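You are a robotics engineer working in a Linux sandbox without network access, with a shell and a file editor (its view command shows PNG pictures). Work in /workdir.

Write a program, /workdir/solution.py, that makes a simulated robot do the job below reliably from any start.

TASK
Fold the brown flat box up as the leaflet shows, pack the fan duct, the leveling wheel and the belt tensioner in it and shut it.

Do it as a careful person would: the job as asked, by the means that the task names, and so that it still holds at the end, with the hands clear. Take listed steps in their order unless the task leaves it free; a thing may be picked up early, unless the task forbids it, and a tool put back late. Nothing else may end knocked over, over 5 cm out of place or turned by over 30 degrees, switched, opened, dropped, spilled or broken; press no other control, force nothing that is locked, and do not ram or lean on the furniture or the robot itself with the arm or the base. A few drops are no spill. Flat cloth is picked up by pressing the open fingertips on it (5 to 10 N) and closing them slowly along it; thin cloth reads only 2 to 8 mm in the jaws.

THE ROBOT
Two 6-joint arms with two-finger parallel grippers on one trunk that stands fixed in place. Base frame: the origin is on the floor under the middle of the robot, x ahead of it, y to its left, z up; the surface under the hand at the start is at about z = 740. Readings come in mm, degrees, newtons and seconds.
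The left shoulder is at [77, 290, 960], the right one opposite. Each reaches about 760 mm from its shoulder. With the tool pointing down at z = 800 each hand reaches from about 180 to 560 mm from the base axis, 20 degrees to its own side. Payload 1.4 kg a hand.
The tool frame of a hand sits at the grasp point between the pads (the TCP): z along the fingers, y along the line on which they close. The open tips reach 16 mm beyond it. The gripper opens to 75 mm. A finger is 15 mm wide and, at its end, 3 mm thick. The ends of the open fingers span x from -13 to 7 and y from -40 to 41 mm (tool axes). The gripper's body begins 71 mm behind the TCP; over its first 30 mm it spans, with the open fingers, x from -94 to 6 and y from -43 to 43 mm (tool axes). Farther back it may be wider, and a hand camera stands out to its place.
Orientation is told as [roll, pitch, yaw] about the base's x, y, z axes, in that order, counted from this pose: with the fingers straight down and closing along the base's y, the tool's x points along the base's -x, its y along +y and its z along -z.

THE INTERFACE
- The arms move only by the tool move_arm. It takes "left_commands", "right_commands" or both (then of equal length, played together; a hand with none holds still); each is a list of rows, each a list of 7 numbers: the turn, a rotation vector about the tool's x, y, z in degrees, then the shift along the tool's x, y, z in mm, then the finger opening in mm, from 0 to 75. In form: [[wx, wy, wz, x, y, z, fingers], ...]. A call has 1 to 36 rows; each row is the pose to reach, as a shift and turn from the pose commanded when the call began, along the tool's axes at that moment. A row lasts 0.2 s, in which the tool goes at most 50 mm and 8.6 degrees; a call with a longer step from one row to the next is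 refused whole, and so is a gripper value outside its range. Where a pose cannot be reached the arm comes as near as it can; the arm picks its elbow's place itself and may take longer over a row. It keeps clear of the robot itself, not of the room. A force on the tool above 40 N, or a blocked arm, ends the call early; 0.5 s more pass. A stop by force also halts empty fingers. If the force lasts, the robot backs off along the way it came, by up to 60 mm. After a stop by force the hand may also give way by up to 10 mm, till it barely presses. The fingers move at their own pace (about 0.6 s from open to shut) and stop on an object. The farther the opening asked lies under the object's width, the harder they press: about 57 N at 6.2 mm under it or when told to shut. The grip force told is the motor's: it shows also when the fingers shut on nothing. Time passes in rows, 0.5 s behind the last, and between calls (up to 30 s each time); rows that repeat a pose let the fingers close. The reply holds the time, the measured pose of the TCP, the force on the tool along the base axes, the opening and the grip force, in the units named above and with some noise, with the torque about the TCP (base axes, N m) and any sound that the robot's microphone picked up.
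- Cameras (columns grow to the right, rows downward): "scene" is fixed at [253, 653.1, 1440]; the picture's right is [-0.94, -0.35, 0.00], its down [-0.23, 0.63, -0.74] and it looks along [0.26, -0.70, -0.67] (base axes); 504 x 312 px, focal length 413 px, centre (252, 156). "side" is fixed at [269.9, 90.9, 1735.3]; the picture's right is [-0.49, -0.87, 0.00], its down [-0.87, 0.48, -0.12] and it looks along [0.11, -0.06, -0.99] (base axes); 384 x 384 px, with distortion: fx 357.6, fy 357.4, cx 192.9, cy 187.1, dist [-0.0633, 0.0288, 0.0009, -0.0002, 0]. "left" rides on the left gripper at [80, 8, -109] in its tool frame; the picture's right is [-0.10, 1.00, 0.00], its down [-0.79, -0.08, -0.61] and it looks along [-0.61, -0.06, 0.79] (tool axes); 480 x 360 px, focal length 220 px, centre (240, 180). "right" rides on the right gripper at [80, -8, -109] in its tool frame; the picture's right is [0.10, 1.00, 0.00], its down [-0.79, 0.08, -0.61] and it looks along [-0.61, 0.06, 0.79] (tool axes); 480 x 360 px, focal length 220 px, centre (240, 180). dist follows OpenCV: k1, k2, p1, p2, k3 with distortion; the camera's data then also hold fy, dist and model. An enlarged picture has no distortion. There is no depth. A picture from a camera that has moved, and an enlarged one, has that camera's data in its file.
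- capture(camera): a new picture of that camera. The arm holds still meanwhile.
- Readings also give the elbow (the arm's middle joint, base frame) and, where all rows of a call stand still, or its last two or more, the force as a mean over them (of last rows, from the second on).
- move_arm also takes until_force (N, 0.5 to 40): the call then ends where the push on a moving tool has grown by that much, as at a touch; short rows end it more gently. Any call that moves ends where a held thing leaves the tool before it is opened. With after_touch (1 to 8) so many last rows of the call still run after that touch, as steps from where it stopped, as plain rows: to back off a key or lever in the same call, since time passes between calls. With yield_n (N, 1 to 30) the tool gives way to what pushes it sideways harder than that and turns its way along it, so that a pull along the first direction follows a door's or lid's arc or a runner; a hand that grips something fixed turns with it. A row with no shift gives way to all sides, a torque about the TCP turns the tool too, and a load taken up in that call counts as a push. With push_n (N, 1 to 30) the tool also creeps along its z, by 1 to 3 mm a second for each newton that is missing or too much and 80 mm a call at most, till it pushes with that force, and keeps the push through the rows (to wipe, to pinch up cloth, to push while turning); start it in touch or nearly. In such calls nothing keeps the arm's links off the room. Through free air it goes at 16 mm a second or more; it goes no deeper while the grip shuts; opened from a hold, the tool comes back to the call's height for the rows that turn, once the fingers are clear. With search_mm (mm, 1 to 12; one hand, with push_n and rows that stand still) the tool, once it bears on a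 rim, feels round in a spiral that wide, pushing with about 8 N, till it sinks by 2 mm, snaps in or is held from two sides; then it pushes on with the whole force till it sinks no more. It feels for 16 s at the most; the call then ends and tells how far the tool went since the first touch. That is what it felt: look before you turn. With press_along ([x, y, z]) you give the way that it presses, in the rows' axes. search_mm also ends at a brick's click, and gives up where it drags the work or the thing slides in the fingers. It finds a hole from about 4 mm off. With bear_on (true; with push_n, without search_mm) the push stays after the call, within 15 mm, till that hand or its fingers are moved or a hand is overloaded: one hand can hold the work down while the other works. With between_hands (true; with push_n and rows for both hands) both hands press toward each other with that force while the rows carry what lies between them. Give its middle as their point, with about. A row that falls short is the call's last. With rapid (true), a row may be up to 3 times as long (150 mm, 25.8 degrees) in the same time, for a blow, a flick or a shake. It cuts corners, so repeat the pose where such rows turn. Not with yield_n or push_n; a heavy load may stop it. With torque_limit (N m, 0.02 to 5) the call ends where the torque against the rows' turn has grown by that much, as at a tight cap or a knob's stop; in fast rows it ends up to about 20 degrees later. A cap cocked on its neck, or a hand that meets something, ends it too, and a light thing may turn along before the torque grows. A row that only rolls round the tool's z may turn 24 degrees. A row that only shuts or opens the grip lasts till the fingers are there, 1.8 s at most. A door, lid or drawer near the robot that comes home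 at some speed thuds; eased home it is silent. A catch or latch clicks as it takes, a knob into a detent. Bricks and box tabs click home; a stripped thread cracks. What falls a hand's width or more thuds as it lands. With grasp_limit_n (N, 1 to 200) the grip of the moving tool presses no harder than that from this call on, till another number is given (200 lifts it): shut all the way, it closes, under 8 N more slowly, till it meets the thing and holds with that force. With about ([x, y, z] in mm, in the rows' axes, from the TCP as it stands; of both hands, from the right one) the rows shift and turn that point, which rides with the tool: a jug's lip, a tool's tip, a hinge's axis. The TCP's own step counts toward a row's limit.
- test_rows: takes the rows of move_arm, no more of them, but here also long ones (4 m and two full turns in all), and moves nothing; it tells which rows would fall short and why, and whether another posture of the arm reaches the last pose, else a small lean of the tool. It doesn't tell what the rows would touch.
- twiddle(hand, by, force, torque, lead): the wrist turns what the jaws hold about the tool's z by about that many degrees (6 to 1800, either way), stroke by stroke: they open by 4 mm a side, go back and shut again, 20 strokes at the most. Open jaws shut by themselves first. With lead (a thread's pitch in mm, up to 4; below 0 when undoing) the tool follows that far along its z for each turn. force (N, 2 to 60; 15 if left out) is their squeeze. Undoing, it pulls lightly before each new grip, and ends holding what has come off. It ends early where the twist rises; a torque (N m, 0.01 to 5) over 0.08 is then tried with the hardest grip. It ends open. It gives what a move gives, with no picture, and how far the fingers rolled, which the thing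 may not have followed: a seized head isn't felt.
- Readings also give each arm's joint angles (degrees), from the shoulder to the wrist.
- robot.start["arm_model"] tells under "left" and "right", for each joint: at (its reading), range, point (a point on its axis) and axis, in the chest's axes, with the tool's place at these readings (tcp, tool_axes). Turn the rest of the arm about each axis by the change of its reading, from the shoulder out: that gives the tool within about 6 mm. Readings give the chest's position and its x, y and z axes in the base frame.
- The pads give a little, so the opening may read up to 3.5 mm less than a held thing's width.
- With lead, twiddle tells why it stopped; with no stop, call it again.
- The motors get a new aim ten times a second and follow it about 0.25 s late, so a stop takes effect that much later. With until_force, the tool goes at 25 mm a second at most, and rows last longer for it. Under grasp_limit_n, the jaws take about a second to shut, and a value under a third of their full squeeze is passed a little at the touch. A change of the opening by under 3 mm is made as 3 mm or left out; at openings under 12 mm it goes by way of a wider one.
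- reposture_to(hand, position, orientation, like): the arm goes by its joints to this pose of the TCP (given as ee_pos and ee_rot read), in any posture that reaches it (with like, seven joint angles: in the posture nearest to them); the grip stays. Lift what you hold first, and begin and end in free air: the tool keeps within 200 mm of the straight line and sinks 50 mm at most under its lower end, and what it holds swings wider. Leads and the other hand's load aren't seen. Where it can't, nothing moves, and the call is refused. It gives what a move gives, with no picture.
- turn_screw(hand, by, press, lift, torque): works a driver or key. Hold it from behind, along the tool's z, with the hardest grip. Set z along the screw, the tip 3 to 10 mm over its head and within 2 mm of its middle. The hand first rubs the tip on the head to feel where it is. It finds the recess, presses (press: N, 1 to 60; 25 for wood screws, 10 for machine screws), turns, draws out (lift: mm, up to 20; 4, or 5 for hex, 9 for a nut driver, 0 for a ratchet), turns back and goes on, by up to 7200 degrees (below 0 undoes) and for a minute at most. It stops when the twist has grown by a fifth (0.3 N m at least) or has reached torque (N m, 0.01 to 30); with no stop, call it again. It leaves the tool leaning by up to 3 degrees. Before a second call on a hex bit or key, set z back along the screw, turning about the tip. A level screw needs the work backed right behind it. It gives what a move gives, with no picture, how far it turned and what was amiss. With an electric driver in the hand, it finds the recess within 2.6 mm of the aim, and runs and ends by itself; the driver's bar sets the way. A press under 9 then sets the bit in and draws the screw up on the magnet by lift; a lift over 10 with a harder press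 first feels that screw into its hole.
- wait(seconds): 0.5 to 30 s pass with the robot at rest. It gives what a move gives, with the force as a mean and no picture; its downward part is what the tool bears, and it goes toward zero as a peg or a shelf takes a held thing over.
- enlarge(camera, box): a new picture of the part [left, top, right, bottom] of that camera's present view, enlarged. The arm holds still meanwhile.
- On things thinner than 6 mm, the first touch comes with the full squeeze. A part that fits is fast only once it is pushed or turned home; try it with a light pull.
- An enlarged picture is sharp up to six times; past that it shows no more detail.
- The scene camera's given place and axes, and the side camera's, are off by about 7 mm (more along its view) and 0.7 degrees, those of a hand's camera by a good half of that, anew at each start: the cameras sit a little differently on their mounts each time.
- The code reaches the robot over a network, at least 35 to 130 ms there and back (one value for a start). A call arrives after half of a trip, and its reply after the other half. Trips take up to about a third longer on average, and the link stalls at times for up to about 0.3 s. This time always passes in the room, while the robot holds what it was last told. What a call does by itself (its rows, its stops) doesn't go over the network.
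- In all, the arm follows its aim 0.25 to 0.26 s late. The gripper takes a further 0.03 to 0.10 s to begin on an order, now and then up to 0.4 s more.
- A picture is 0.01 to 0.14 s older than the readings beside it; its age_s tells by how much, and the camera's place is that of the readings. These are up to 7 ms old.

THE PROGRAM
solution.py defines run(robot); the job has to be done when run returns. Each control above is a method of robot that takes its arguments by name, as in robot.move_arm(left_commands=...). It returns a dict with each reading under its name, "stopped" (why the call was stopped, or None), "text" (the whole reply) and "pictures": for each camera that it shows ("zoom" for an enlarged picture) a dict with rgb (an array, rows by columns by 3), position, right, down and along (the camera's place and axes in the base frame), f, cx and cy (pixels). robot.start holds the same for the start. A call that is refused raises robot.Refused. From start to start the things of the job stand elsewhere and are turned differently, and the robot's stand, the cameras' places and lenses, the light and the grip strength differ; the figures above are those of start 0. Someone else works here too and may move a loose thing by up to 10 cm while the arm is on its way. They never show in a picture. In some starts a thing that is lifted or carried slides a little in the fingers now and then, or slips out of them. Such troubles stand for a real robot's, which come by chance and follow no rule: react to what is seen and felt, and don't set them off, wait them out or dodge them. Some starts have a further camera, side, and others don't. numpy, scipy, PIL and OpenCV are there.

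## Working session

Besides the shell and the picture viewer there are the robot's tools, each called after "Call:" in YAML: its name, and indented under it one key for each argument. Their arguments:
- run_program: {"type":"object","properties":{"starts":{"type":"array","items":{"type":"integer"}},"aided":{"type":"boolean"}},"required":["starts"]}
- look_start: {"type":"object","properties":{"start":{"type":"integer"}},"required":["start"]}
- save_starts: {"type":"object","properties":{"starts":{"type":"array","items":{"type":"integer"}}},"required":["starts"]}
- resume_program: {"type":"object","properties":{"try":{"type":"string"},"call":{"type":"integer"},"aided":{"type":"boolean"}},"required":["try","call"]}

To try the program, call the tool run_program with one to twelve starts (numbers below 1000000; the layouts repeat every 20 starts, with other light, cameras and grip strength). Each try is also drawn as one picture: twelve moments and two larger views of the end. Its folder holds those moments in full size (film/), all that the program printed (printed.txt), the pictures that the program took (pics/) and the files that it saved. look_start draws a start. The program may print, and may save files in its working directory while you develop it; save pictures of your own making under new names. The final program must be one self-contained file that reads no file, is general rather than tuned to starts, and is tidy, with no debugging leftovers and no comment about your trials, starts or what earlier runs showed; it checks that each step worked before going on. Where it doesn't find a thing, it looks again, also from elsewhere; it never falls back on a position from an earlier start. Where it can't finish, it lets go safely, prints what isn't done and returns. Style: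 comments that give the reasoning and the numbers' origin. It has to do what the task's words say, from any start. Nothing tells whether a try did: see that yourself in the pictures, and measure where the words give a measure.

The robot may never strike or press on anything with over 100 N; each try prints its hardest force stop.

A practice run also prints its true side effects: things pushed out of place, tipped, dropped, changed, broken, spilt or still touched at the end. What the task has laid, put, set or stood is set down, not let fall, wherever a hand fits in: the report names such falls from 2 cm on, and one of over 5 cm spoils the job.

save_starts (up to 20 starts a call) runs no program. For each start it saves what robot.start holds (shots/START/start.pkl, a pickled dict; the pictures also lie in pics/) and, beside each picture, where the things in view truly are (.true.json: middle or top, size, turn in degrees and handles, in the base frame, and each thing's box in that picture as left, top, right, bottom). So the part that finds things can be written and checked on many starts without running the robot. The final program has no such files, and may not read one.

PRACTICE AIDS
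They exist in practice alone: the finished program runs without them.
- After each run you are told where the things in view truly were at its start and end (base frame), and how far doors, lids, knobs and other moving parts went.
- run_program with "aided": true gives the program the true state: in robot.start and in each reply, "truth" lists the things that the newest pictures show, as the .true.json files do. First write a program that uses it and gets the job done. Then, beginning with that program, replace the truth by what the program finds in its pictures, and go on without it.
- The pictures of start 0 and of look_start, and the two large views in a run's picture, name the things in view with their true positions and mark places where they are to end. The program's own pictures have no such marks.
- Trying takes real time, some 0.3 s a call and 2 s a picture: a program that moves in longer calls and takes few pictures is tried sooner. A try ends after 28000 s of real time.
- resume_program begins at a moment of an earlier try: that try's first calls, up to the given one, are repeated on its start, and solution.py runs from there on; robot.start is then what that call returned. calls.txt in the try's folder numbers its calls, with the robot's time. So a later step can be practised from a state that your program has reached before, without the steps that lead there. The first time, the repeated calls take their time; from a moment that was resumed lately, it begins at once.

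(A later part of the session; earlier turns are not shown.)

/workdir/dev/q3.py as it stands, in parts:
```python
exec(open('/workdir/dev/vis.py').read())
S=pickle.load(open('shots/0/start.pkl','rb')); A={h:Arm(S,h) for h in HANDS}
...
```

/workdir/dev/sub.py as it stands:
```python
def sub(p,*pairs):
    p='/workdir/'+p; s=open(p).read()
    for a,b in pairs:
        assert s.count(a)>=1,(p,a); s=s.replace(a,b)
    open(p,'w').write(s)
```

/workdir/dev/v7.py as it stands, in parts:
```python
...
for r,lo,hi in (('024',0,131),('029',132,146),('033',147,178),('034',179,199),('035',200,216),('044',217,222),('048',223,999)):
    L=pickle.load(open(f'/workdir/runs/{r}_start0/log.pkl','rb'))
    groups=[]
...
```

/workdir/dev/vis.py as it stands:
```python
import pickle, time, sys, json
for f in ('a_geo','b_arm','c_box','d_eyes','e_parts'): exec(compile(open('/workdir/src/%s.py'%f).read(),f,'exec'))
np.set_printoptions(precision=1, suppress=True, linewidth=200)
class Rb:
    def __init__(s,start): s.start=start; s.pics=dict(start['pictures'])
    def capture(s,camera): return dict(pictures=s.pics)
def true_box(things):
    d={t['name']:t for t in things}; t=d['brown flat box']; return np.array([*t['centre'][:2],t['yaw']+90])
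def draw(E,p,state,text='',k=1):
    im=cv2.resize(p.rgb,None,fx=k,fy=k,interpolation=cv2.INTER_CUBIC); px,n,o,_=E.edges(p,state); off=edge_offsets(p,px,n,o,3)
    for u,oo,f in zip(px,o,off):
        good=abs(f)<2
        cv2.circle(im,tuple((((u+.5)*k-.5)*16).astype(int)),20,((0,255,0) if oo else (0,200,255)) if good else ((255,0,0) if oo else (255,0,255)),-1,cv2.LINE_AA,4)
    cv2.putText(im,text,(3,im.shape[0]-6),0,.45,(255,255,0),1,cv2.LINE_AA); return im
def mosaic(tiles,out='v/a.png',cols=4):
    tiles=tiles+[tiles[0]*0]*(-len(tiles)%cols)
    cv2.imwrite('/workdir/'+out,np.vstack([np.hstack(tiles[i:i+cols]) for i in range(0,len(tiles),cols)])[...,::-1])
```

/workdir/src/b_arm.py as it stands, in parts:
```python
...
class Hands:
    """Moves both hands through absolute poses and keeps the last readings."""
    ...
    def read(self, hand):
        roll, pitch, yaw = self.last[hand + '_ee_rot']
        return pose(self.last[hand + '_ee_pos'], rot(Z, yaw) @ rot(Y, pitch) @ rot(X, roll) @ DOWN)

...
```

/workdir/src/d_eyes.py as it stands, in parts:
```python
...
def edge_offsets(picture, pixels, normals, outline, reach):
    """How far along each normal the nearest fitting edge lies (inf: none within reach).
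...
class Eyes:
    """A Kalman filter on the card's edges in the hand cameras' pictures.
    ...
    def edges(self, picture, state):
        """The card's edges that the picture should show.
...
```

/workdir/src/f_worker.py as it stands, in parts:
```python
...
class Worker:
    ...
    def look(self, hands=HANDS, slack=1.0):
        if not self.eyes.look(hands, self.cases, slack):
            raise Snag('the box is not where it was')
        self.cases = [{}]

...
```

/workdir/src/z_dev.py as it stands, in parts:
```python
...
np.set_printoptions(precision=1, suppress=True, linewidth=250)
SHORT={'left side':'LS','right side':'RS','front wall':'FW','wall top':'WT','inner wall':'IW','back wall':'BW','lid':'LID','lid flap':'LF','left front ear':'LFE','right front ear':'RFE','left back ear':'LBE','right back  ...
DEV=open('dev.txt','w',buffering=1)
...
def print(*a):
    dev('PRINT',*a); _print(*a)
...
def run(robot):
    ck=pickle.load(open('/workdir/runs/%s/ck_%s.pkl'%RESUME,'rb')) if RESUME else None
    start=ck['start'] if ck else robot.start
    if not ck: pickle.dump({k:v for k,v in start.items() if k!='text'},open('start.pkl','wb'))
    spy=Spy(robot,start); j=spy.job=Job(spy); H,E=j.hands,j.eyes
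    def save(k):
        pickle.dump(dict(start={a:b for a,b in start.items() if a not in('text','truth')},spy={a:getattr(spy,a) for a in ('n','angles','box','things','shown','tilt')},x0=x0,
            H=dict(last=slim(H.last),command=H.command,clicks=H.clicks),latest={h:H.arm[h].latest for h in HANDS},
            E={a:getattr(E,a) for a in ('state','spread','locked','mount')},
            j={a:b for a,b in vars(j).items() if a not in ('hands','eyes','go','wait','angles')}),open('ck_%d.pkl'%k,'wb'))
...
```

```bash
cd /workdir && cut -c1-230 runs/050_start2/dev.txt | awk '/^== 2/{p=1} /^== 8/{p=0} !p' | cut -c1-200
```

```text
  1   0 calibrate:576<survey:906  | box(417 220 11 0) duct(458 -70 753 29 0) wheel(532 -38 753 23 0) tensioner(605 -7 753 15 0)
  2   2 travel:844<survey:908  L(290 249 194) g75 F(3 -1 2) 
  5   6 travel:844<survey:910  R(-32 -300 194) g75 F(2 1 -0) 
  6   8 travel:844<survey:910  L(-40 -1 226) g75 F(-3 3 -2) 
  8     LOOK lr  [sc -279 n 36 sh 0.10 su 4] [sc 325 n 349 sh 0.94 su 5] at(415 226 13) err(-1 6 2) 4.1s
  8     PART r fan duct (464 -64 739 -46) true(458 -70 753 29) inbox(-15 -294 -1) whole 0
  8     PART r leveling wheel None
  8     PART l leveling wheel None
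  9  15 travel:844<survey:912  L(-80 217 220) g75 F(-4 -2 -3) 
 10  16 travel:844<survey:912  R(-163 -361 193) g75 F(1 1 1) 
 11     PART r leveling wheel (535 -30 743 -130) true(532 -38 753 23) inbox(61 -277 3) whole 0
 11     PART r belt tensioner None
 12  17 travel:844<survey:912  R(-163 -361 193) g75 F(2 -0 0) 
 13     PART r belt tensioner None
 14  19 travel:844<survey:912  R(-70 -266 197) g75 F(-7 -2 -2) 
 15     PART r belt tensioner (627 4 735 14) true(605 -7 753 15) inbox(158 -263 -5) whole 1
mount {'left': array([-1.3,  0.1,  3.5]), 'right': array([-1. ,  1. ,  0.4])} tray 491
== 0 start the left side (call 15)
 16  21 travel:844<move_box:998  R(-160 -359 193) g75 F(7 1 2) 
 18  24 travel:844<move_box:1000  L(-1 -1 75) g75 F(0 -0 2) 
 19     LOOK l  [sc 88 n 94 sh 0.94 su 1] at(417 224 12) err(1 4 1) 0.1s
 20  26 drag:954<move_box:1000  L(-1 2 5) g75 F(0 1 -0) !!stopped: stopped in row 5 (left hand): the force on the tool passed its limit at 40 N (the readings are from after the stop); the commanded po
PRINT start the left side: stopped in row 5 (left hand): the force on the tool passed its limit at 40 N (the readings are from after the stop); the commanded pose is now the measured one
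 21  27 let_go:856  L(-2 4 58) g75 F(-3 1 -2) 
 22  28 let_go:856  R(-161 -359 247) g75 F(-4 -1 -2) 
 23  30 travel:844<find_box:879  R(-161 -361 194) g75 F(4 1 1) 
 24  32 travel:844<find_box:882  L(-38 13 222) g75 F(3 -2 2) 
 26     LOOK lr  [sc 262 n 291 sh 0.91 su 1] at(419 225 12) err(2 5 1) 0.1s
 28  35 travel:844<move_box:1000  L(1 -0 73) g75 F(2 -1 2) 
 29     LOOK l  [sc 84 n 92 sh 0.92 su 1] at(418 225 12) err(2 4 1) 0.1s
 30  36 drag:954<move_box:1000  L(-2 0 3) g75 F(-1 0 12) 
 31  39 slide:941<move_box:1000  L(-99 -45 4) g75 F(6 3 15) | box(345 163 7 0)
 32  41 drag:957<move_box:1000  L(-1 1 71) g75 F(0 -0 -2) 
 33     LOOK l  [sc 90 n 102 sh 0.90 su 6] at(343 164 7) err(-1 2 0) 0.1s
 35  42 travel:844<move_box:1000  L(-1 -0 74) g75 F(-5 2 1) 
 36     LOOK l  [sc 86 n 93 sh 0.93 su 0] at(344 165 8) err(-1 2 1) 0.1s
 37  44 drag:954<move_box:1000  L(-3 0 3) g75 F(-3 2 15) 
 38  46 slide:941<move_box:1000  L(-16 -1 3) g75 F(6 0 15) | box(337 161 4 0)
 39  48 drag:957<move_box:1000  L(-2 1 71) g75 F(-2 2 -2) 
 40     LOOK l  [sc 89 n 94 sh 0.95 su 1] at(335 162 4) err(-2 1 0) 0.1s
 41  50 travel:844<start_side:1064  L(1 96 70) g0 F(2 -1 1) R(-1 -118 76) g50 F(-8 -6 -0) 
 43     LOOK lr  [sc 253 n 276 sh 0.93 su 5] at(336 164 4) err(-0 3 0) 0.2s
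 44  52 start_side:1066  L(1 99 2) g0 F(-0 0 24) R(0 -115 6) g50 F(-1 -1 5) 
 45  54 start_side:1067  L(1 98 3) g0 F(1 6 22) R(-0 -93 9) g51 F(-2 -13 5) 
 46  58 start_side:1069  R(-4 -23 161) g50 F(7 -2 10) | box(334 192 4 51) LS 51 RS 13 BW 18 FW 3 LW 7
 47  62 start_side:1070  L(0 98 2) g0 F(0 4 23) | box(335 185 4 44) LS 44 BW 14
 48  64 start_side:1071  R(-4 -120 53) g50 F(3 1 -1) | box(336 163 4 9) LS 9 RS 1 BW 3 LW 2
 49  66 start_side:1072  L(-2 96 70) g0 F(1 -1 -2) R(-1 -118 71) g50 F(-1 -0 0) | box(336 162 4 0) LS 16 FW 1
 51     LOOK lr  [sc 238 n 265 sh 0.91 su 2] at(335 165 4) err(-1 3 0) LS 16/16 RS -3/1 0.3s
== 1 start the right side (call 51)
 52  68 travel:844<start_side:1064  L(-1 116 75) g50 F(-1 1 -1) R(0 -98 67) g0 F(0 1 1) 
 54     LOOK rl  [sc 240 n 270 sh 0.90 su 2] at(336 164 4) err(-0 2 0) 0.2s
 55  70 start_side:1066  L(1 115 6) g50 F(-1 0 5) R(-1 -101 0) g0 F(-3 -2 26) 
 56  72 start_side:1067  L(2 93 7) g51 F(-4 11 6) R(-3 -98 1) g0 F(2 -6 24) 
 57  77 start_side:1069  L(2 3 155) g50 F(1 3 -1) | box(337 139 4 45) RS 44 LS 59 RW 20
 58  80 start_side:1070  R(-3 -98 1) g0 F(-2 -4 24) 
 59  83 start_side:1071  L(-1 115 59) g50 F(3 -1 -1) | box(335 160 4 15) RS 15 LS 33 RW 9
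 60  85 start_side:1072  L(-2 115 73) g50 F(0 -0 -2) R(-1 -98 67) g0 F(1 1 -2) | box(334 162 5 0)
 62     LOOK lr  [sc 226 n 256 sh 0.90 su 6] at(334 166 5) err(0 4 0) LS 30/32 RS 11/17 RW 0/9 0.3s
PRINT start the right side: not yet
 63  86 travel:844<start_side:1064  L(-0 116 74) g50 F(-0 -1 0) R(1 -97 72) g0 F(-2 -2 0) 
 65     LOOK rl  [sc 227 n 257 sh 0.89 su 1] at(334 166 5) err(-0 4 0) RS 11/17 RW 0/9 0.2s
 66  89 start_side:1066  L(2 115 6) g50 F(-1 1 7) R(0 -102 2) g0 F(-1 -2 26) | box(334 162 5 1) RS 1
 67  91 start_side:1067  L(2 70 9) g50 F(-2 3 2) R(-1 -99 2) g0 F(-1 -6 26) | box(334 162 5 0) LS 53
 68  95 start_side:1069  L(-1 -0 153) g50 F(-0 2 -2) | box(337 133 5 50) RS 50 LS 39 BW 14 FW 7 RW 16
 69  99 start_side:1070  R(-1 -99 2) g0 F(-1 -7 28) 
 70 101 start_side:1071  L(-2 114 59) g50 F(-0 -0 -1) | box(335 159 5 16) RS 16 LS 31 BW 3 FW 3 RW 9
 71 103 start_side:1072  L(-2 115 73) g50 F(-0 0 -1) R(1 -99 66) g0 F(-2 -1 -1) | box(334 162 5 0) RS 20 FW 1
 73     LOOK lr  [sc 228 n 257 sh 0.90 su 3] at(333 167 5) err(-1 5 0) LS 32/31 RS 12/20 RW 0/9 0.3s
PRINT start the right side: not yet
 74 105 travel:844<start_side:1064  L(-1 115 73) g50 F(0 -1 -0) R(-0 -98 66) g0 F(-0 0 -1) 
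 76     LOOK rl  [sc 226 n 256 sh 0.89 su 1] at(333 167 5) err(-0 5 0) RS 13/20 RW 0/9 0.1s
 77 107 start_side:1066  L(1 115 6) g50 F(-2 1 7) R(-1 -101 2) g0 F(-1 -2 26) | box(334 162 5 1) RS 1
 78 109 start_side:1067  L(2 69 10) g50 F(1 3 2) R(-2 -99 3) g0 F(-2 -7 26) | box(334 162 5 0) LS 54
 79 114 start_side:1069  L(-0 -1 154) g50 F(-2 3 -3) | box(337 133 5 50) RS 50 LS 38 BW 14 FW 8 RW 15
 80 117 start_side:1070  R(-2 -99 3) g0 F(-1 -5 25) | box(337 133 5 49)
 81 120 start_side:1071  L(-1 113 59) g50 F(-4 -1 -0) | box(334 159 5 16) RS 16 LS 31 BW 3 FW 3 RW 9
 82 122 start_side:1072  L(-2 114 73) g50 F(-0 -1 -2) R(-1 -99 67) g0 F(-4 -2 -2) | box(333 161 5 0) RS 19 FW 1
 84     LOOK lr  [sc 227 n 258 sh 0.89 su 1] at(333 167 6) err(0 6 1) LS 33/31 RS 14/19 RW 0/9 0.3s
== 8 start the front wall (call 162)
163 247 travel:844<start_front:1148  L(24 27 67) g0 F(0 -0 -1) R(-145 -1 77) g51 F(1 -0 1) 
165     LOOK lr  [sc 177 n 207 sh 0.82 su 2] at(357 160 78) err(3 2 1) 0.2s
166 249 start_front:1150  L(25 26 7) g0 F(-0 -0 0) R(-146 -1 7) g51 F(-0 -0 1) !!stopped: stopped in row 5 (right hand): the force on the tool passed its limit at 40 N (the readings are from after the
PRINT start the front wall: stopped in row 5 (right hand): the force on the tool passed its limit at 40 N (the readings are from after the stop); the commanded pose is now the measured one
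167 250 let_go:856  L(48 26 53) g20 F(0 -2 -2) | box(359 159 77 0)
168 252 let_go:856  R(-155 -3 58) g71 F(4 -2 -2) 
169 254 travel:844<find_box:879  R(-320 -41 188) g74 F(2 0 -1) 
170 256 travel:844<find_box:882  L(-4 43 219) g75 F(0 -1 -2) 
172     LOOK lr  [sc 345 n 355 sh 0.91 su 5] at(358 162 78) err(3 2 1) FW 0/0 WT -0/0 IW 0/0 0.4s
173 258 travel:844<start_front:1148  L(27 24 68) g0 F(-0 -1 1) R(-149 1 75) g50 F(-2 3 2) 
175     LOOK lr  [sc 209 n 237 sh 0.84 su 1] at(358 163 78) err(4 2 1) 0.2s
176 260 start_front:1150  L(30 24 1) g0 F(-0 1 26) R(-147 -1 6) g50 F(-2 1 6) 
177 263 start_front:1151  L(28 24 2) g0 F(6 0 23) R(-128 -2 8) g51 F(-12 2 3) 
178 266 start_front:1154  R(-117 -2 50) g51 F(-9 1 2) | IW 13 WT 14 FW 16
179 269 start_front:1156  L(28 24 2) g0 F(6 -0 24) R(-116 -2 50) g51 F(-8 0 2) 
180 271 start_front:1157  L(25 25 67) g0 F(-0 0 -1) R(-147 -0 71) g50 F(1 0 -1) | IW -1 WT -1 FW 1
182     LOOK lr  [sc 208 n 232 sh 0.85 su 4] at(357 162 78) err(2 2 1) FW -3/1 WT 9/-1 IW -4/-1 0.7s
PRINT start the front wall: not yet
183 273 travel:844<start_front:1148  L(25 25 68) g0 F(1 -2 -1) R(-147 -0 70) g50 F(3 -1 -2) 
185     LOOK lr  [sc 212 n 231 sh 0.85 su 1] at(357 162 78) err(2 2 1) WT 8/-1 0.2s
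186 275 start_front:1150  L(26 23 6) g0 F(-0 0 1) R(-146 -0 7) g50 F(2 -1 -1) !!stopped: stopped in row 5 (right hand): the force on the tool passed its limit at 40 N (the readings are from after the 
PRINT start the front wall: stopped in row 5 (right hand): the force on the tool passed its limit at 40 N (the readings are from after the stop); the commanded pose is now the measured one
187 276 let_go:856  L(47 25 52) g20 F(0 -2 -3) | box(359 161 77 0)
188 278 let_go:856  R(-155 -2 57) g70 F(3 -2 -2) 
189 280 travel:844<find_box:879  R(-322 -40 189) g73 F(-1 2 -2) 
190 282 travel:844<find_box:882  L(-4 41 222) g74 F(-0 1 -2) 
192     LOOK lr  [sc 338 n 352 sh 0.90 su 5] at(358 165 78) err(3 2 1) FW 1/1 WT -1/-1 IW -1/-1 0.4s
193 285 travel:844<start_front:1148  L(27 23 69) g0 F(-1 -3 -0) R(-147 0 75) g50 F(-1 0 2) 
195     LOOK lr  [sc 215 n 234 sh 0.84 su 1] at(358 165 78) err(4 2 1) 0.2s
196 286 start_front:1150  L(26 24 7) g0 F(1 -1 -1) R(-147 -1 7) g50 F(1 -2 -1) !!stopped: stopped in row 5 (right hand): the force on the tool passed its limit at 40 N (the readings are from after the
PRINT start the front wall: stopped in row 5 (right hand): the force on the tool passed its limit at 40 N (the readings are from after the stop); the commanded pose is now the measured one
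197 288 let_go:856  L(48 24 53) g20 F(-1 0 -2) | box(359 162 77 0)
198 290 let_go:856  R(-157 -1 57) g71 F(0 1 0) 
199 292 travel:844<find_box:879  R(-327 -47 188) g74 F(0 -0 -0) 
200 294 travel:844<find_box:882  L(-6 41 221) g75 F(0 -0 -1) 
202     LOOK lr  [sc 340 n 346 sh 0.90 su 3] at(358 165 78) err(2 2 1) FW 1/2 WT -1/-1 IW -0/-1 0.5s
203 296 travel:844<start_front:1148  L(27 24 67) g0 F(0 -6 -1) R(-147 1 75) g50 F(-2 1 -0) 
205     LOOK lr  [sc 214 n 234 sh 0.84 su 1] at(358 166 78) err(3 2 1) 0.2s
206 299 start_front:1150  L(30 23 1) g0 F(-0 0 25) R(-147 1 6) g50 F(-1 0 7) 
207 301 start_front:1151  L(27 23 2) g0 F(6 -1 23) R(-128 1 8) g51 F(-15 2 4) 
208 304 start_front:1154  R(-116 0 51) g51 F(-15 3 3) | IW 13 WT 14 FW 17
209 307 start_front:1156  L(27 24 2) g0 F(5 -1 24) R(-116 -0 51) g51 F(-8 0 3) 
210 310 start_front:1157  L(26 26 66) g0 F(1 -1 -2) R(-146 1 70) g50 F(-0 1 -1) | IW 0 WT -0 FW 3
212     LOOK lr  [sc 212 n 229 sh 0.85 su 3] at(358 166 78) err(3 2 1) FW -0/3 WT 10/-0 IW -4/0 0.4s
PRINT start the front wall: not yet
PRINT Not done: could not start the front wall.
213 312 let_go:856  L(50 27 112) g20 F(-0 -1 -2) 
214 313 let_go:856  R(-154 -1 120) g71 F(0 1 -2) 
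215 315 travel:844<park:848  L(235 123 218) g75 F(-2 5 -2) 
216 317 travel:844<park:848  R(-327 -46 188) g73 F(1 -2 0) 
217 320   
END {'IW': 0, 'WT': 0, 'FW': 3, 'RFE': 83, 'LFE': 79, 'RS': 74, 'LS': 71, 'BW': 2, 'RBE': 86, 'LBE': 86, 'LW': 1, 'RW': 8, 'LID': -1, 'LF': 0}
```

```bash
cd /workdir && cat > dev/lk.py <<'EOF'
"""offline replay of logged looks"""
import pickle, sys, json, glob, time
for f in ('a_geo','b_arm','c_box','d_eyes','e_parts'): exec(compile(open('/workdir/src/%s.py'%f).read(),f,'exec'))
exec(open('/workdir/dev/vis.py').read().split('class Rb')[1].join(['class Rb','']))
np.set_printoptions(precision=1, suppress=True, linewidth=200)
SHORT={'left side':'LS','right side':'RS','front wall':'FW','wall top':'WT','inner wall':'IW','back wall':'BW','lid':'LID','lid flap':'LF','left front ear':'LFE','right front ear':'RFE','left back ear':'LBE','right back ear':'RBE','left lid wing':'LW','right lid wing':'RW'}
def i3(v): return '(%s)'%' '.join('%.0f'%x for x in v)
class Run:
    def __init__(s,name,base=None):
        s.dir='/workdir/runs/'+name; s.L=pickle.load(open(s.dir+'/log.pkl','rb')); s.looks=s.L['looks']
        s.start=pickle.load(open('/workdir/runs/%s/start.pkl'%(base or name),'rb')); s.rb=Rb(s.start); s.H=Hands(s.rb); s.E=Eyes(s.rb,s.H)
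    def load(s,n):
        r=[x for x in s.looks if x['n']==n][0] if isinstance(n,int) else n; E=s.E
        s.H.last=r['last']; E.state,E.spread,E.locked,E.mount=r['state'].copy(),r['spread'].copy(),set(r['locked']),dict(r['mount'])
        for h,(k,d) in r['caps'].items(): s.rb.pics[h]=dict(d,rgb=cv2.imread('%s/pics/%03d_%s.png'%(s.dir,k,h))[...,::-1].copy())
        return r
def ang(state,names): return ' '.join('%s %.0f'%(SHORT[k],state[Eyes.ANGLE[k]]) for k in names)
def counts(E,state):
    c=np.zeros(4,int)
    for p in E.pictures:
        px,n,o,_=E.edges(p,state); h=np.abs(edge_offsets(p,px,n,o,3))<2; c+=[(h&o).sum(),(~h&o).sum(),(h&~o).sum(),(~h&~o).sum()]
    return c
EOF
cat > dev/l3.py <<'EOF'
exec(open('/workdir/dev/lk.py').read())
R=Run(sys.argv[1]); E=R.E; tiles=[]
for n in map(int,sys.argv[2:]):
    r=R.load(n); fits=[]; f0=Eyes.fit
    def fit(*a): f=f0(E,*a); fits.append(f); return f
    E.fit=fit; E.look(r['hands'],r['cases'],r['slack'],r['stray']); names=list(r['cases'][0])
    print(n,'true',' '.join('%s %.0f'%(SHORT[k],r['angles'][k]) for k in names))
    for f in fits[:len(r['cases'])]: print('   sc %.0f su %.0f'%(f.score,f.surprise),counts(E,f.belief[0]),ang(f.belief[0],names))
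    for p in E.pictures: tiles+=[draw(E,p,fits[0].belief[0],'%d case0'%n,2),draw(E,p,E.state,'best',2)] if np.abs(fits[0].belief[0]-E.state).max()>0 else [draw(E,p,E.state,'%d'%n,2)]
mosaic(tiles,cols=2)
EOF
python3 dev/l3.py 050_start0 165
```

```text
[ WARN:0@0.389] global loadsave.cpp:275 findDecoder imread_('/workdir/runs/050_start0/pics/164_left.png'): can't open/read file: check file path/integrity
Traceback (most recent call last):
  File "/workdir/dev/l3.py", line 4, in <module>
    r=R.load(n); fits=[]; f0=Eyes.fit
  File "<string>", line 15, in load
TypeError: 'NoneType' object is not subscriptable
```

View /workdir/v/a.png

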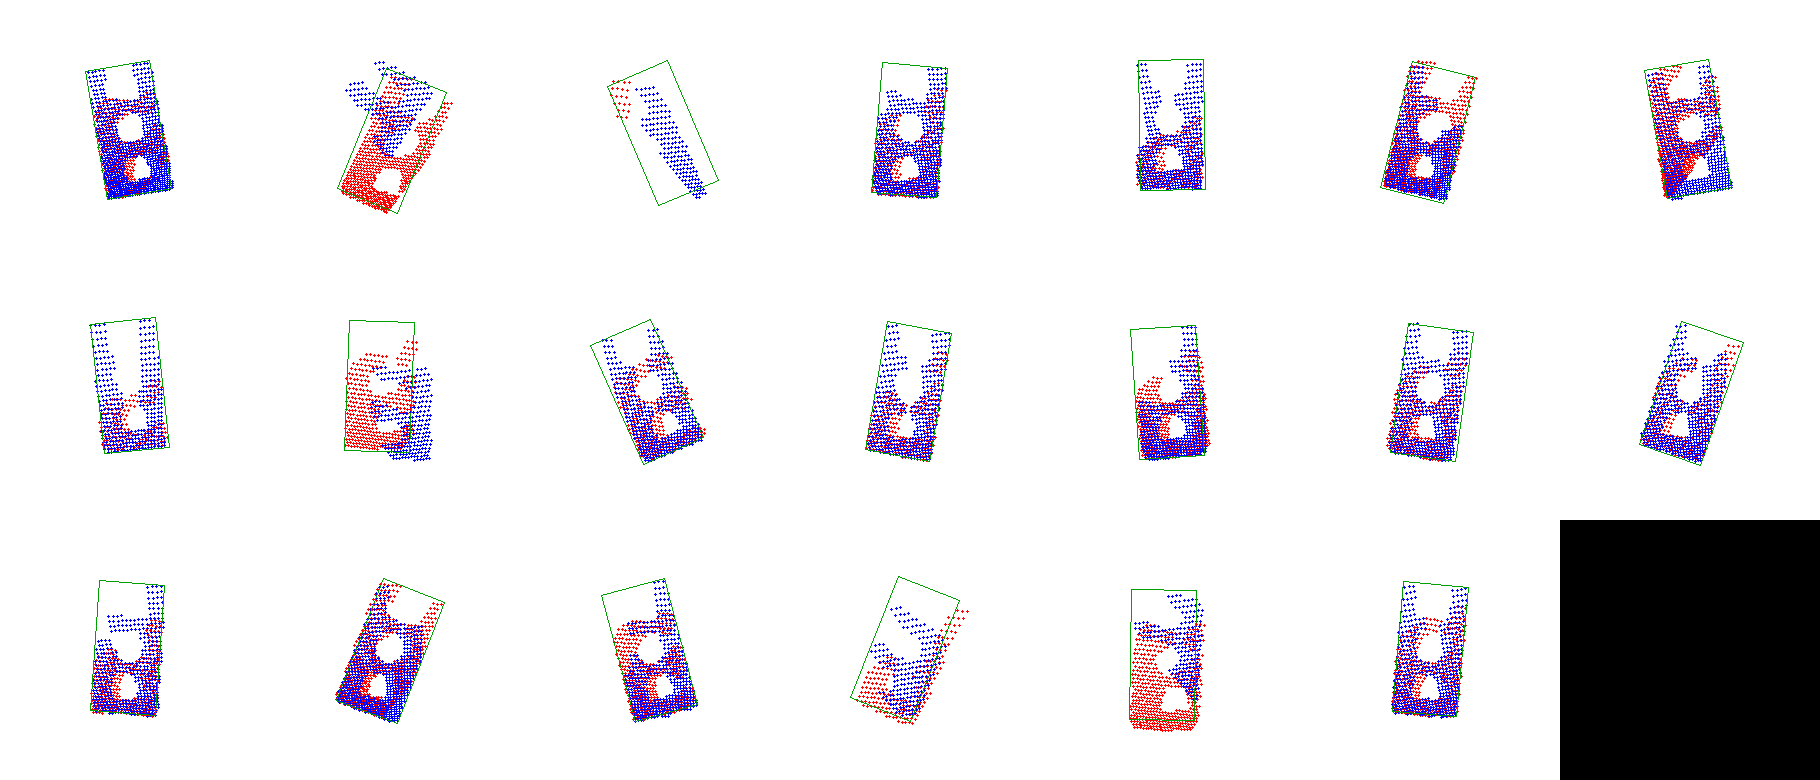

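```bash
cd /workdir && ls runs/050_start0/pics | grep png | tr '\n' ' ' | cut -c1-900; echo; head -12 runs/050_start0/calls.txt | cut -c1-150; du -sh runs/050_start0
```

```text
000_left.png 000_right.png 000_scene.png 000_side.png 001_left.png 002_right.png 005_left.png 006_right.png 007_right.png 009_left.png 014_left.png 017_left.png 018_right.png 025_left.png 026_right.png 028_left.png 029_right.png 039_left.png 040_right.png 042_right.png 043_left.png 053_left.png 054_right.png 056_right.png 057_left.png 069_left.png 070_right.png 072_left.png 073_right.png 085_left.png 086_right.png 089_right.png 091_left.png 096_left.png 098_right.png 100_left.png 108_left.png 109_right.png 112_right.png 113_left.png 121_left.png 122_right.png 124_left.png 125_right.png 134_left.png 135_right.png 137_left.png 138_right.png 147_left.png 148_right.png 150_left.png 151_right.png 159_left.png 160_right.png 162_left.png 163_right.png 170_left.png 171_right.png 173_left.png 174_right.png 194_left.png 195_right.png 199_left.png 205_left.png 208_left.png 209_right.png 229_left.pn

1 0.1 s capture
2 0.2 s capture
3 1.0 s move_arm
4 1.8 s move_arm
5 1.9 s capture
6 2.0 s capture
7 2.5 s capture
8 4.6 s move_arm
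9 4.6 s capture
10 6.3 s move_arm
11 8.4 s move_arm
12 10.2 s move_arm
49M	runs/050_start0
```

```bash
cd /workdir && python3 - <<'EOF'
exec(open('dev/sub.py').read())
sub('dev/lk.py',("        s.start=pickle","        s.files=dict(zip([x['n'] for x in s.L['log'] if x['call']=='capture'],sorted([f for f in glob.glob(s.dir+'/pics/*.png') if '/000_' not in f],key=lambda f:int(f.split('/')[-1].split('_')[0]))))\n        s.start=pickle"),("'%s/pics/%03d_%s.png'%(s.dir,k,h)","s.files[k]"))
EOF
python3 dev/l3.py 050_start0 165
```

```text
165 true FW 90 WT 78 IW 101 LS 88 RS 88 LFE 90 RFE 90
   sc 296 su 1 [304  24  46  32] FW 89 WT 81 IW 93 LS 89 RS 92 LFE 88 RFE 90
   sc 296 su 19 [311  41  50  52] FW 86 WT 57 IW 33 LS 89 RS 83 LFE 84 RFE 84
   sc 22 su 9 [156 140  56  46] FW 45 WT 25 IW 12 LS 89 RS 86 LFE 79 RFE 85
   sc 8 su 9 [152 157  54  49] FW 11 WT 20 IW 10 LS 89 RS 86 LFE 80 RFE 85
```

View /workdir/v/a.png

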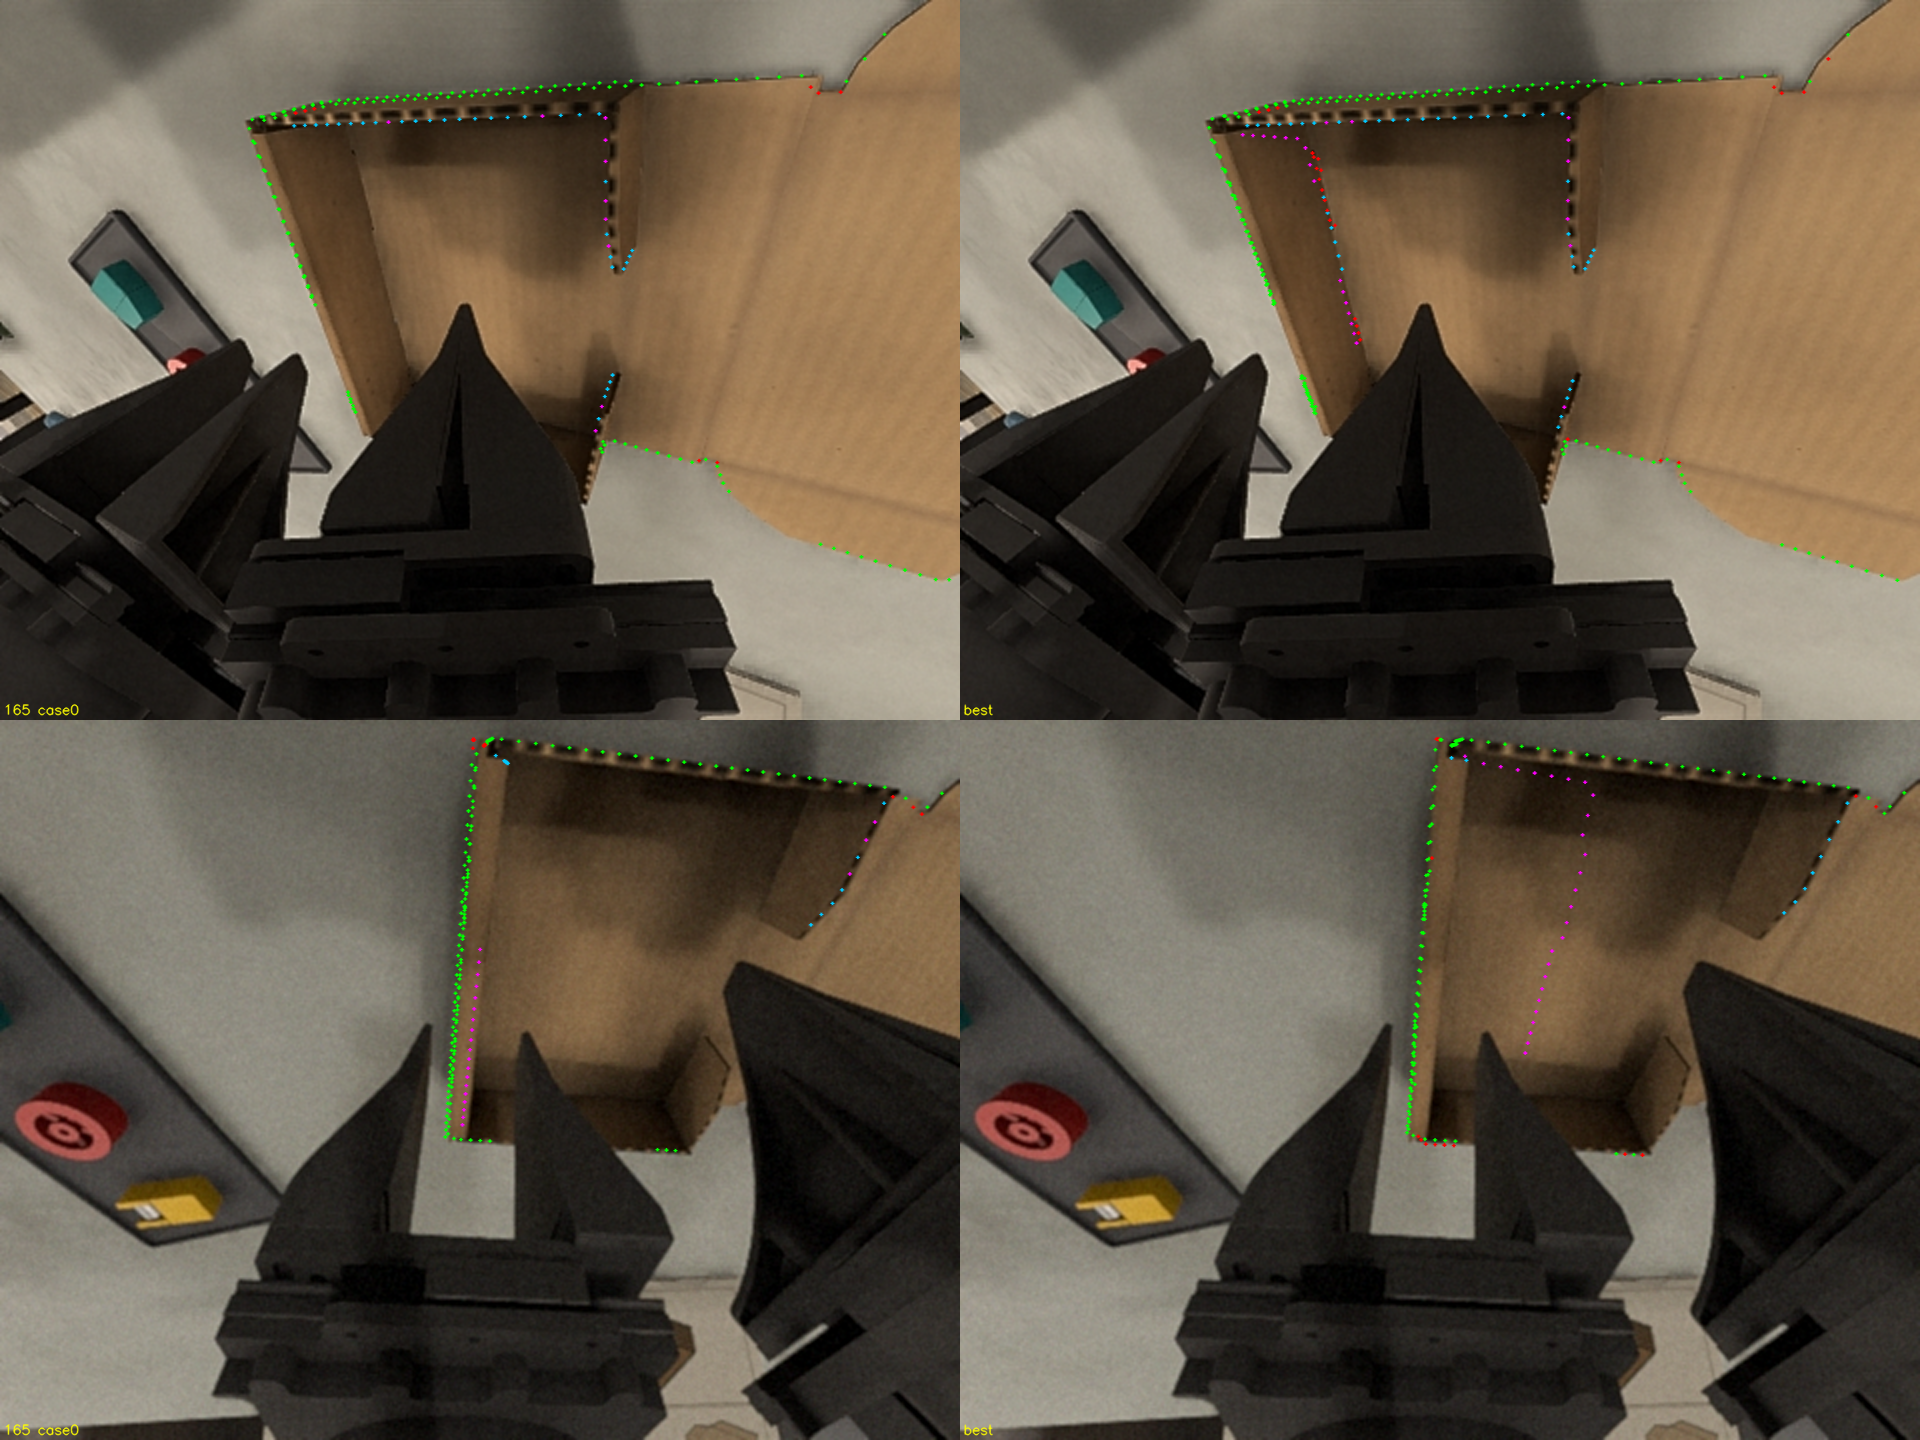

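```bash
cd /workdir && python3 dev/l3.py 050_start2 73 && python3 -c "
from PIL import Image; i=Image.open('v/a.png'); print(i.size)"; grep -n "def start_front" -A22 dev/x_job_48.py | cut -c1-170
```

```text
73 true RS 20 LS 31
   sc 225 su 1 [255  31   3   0] RS 15 LS 31
   sc 228 su 3 [257  30   3   0] RS 12 LS 32
(1920, 1440)
```

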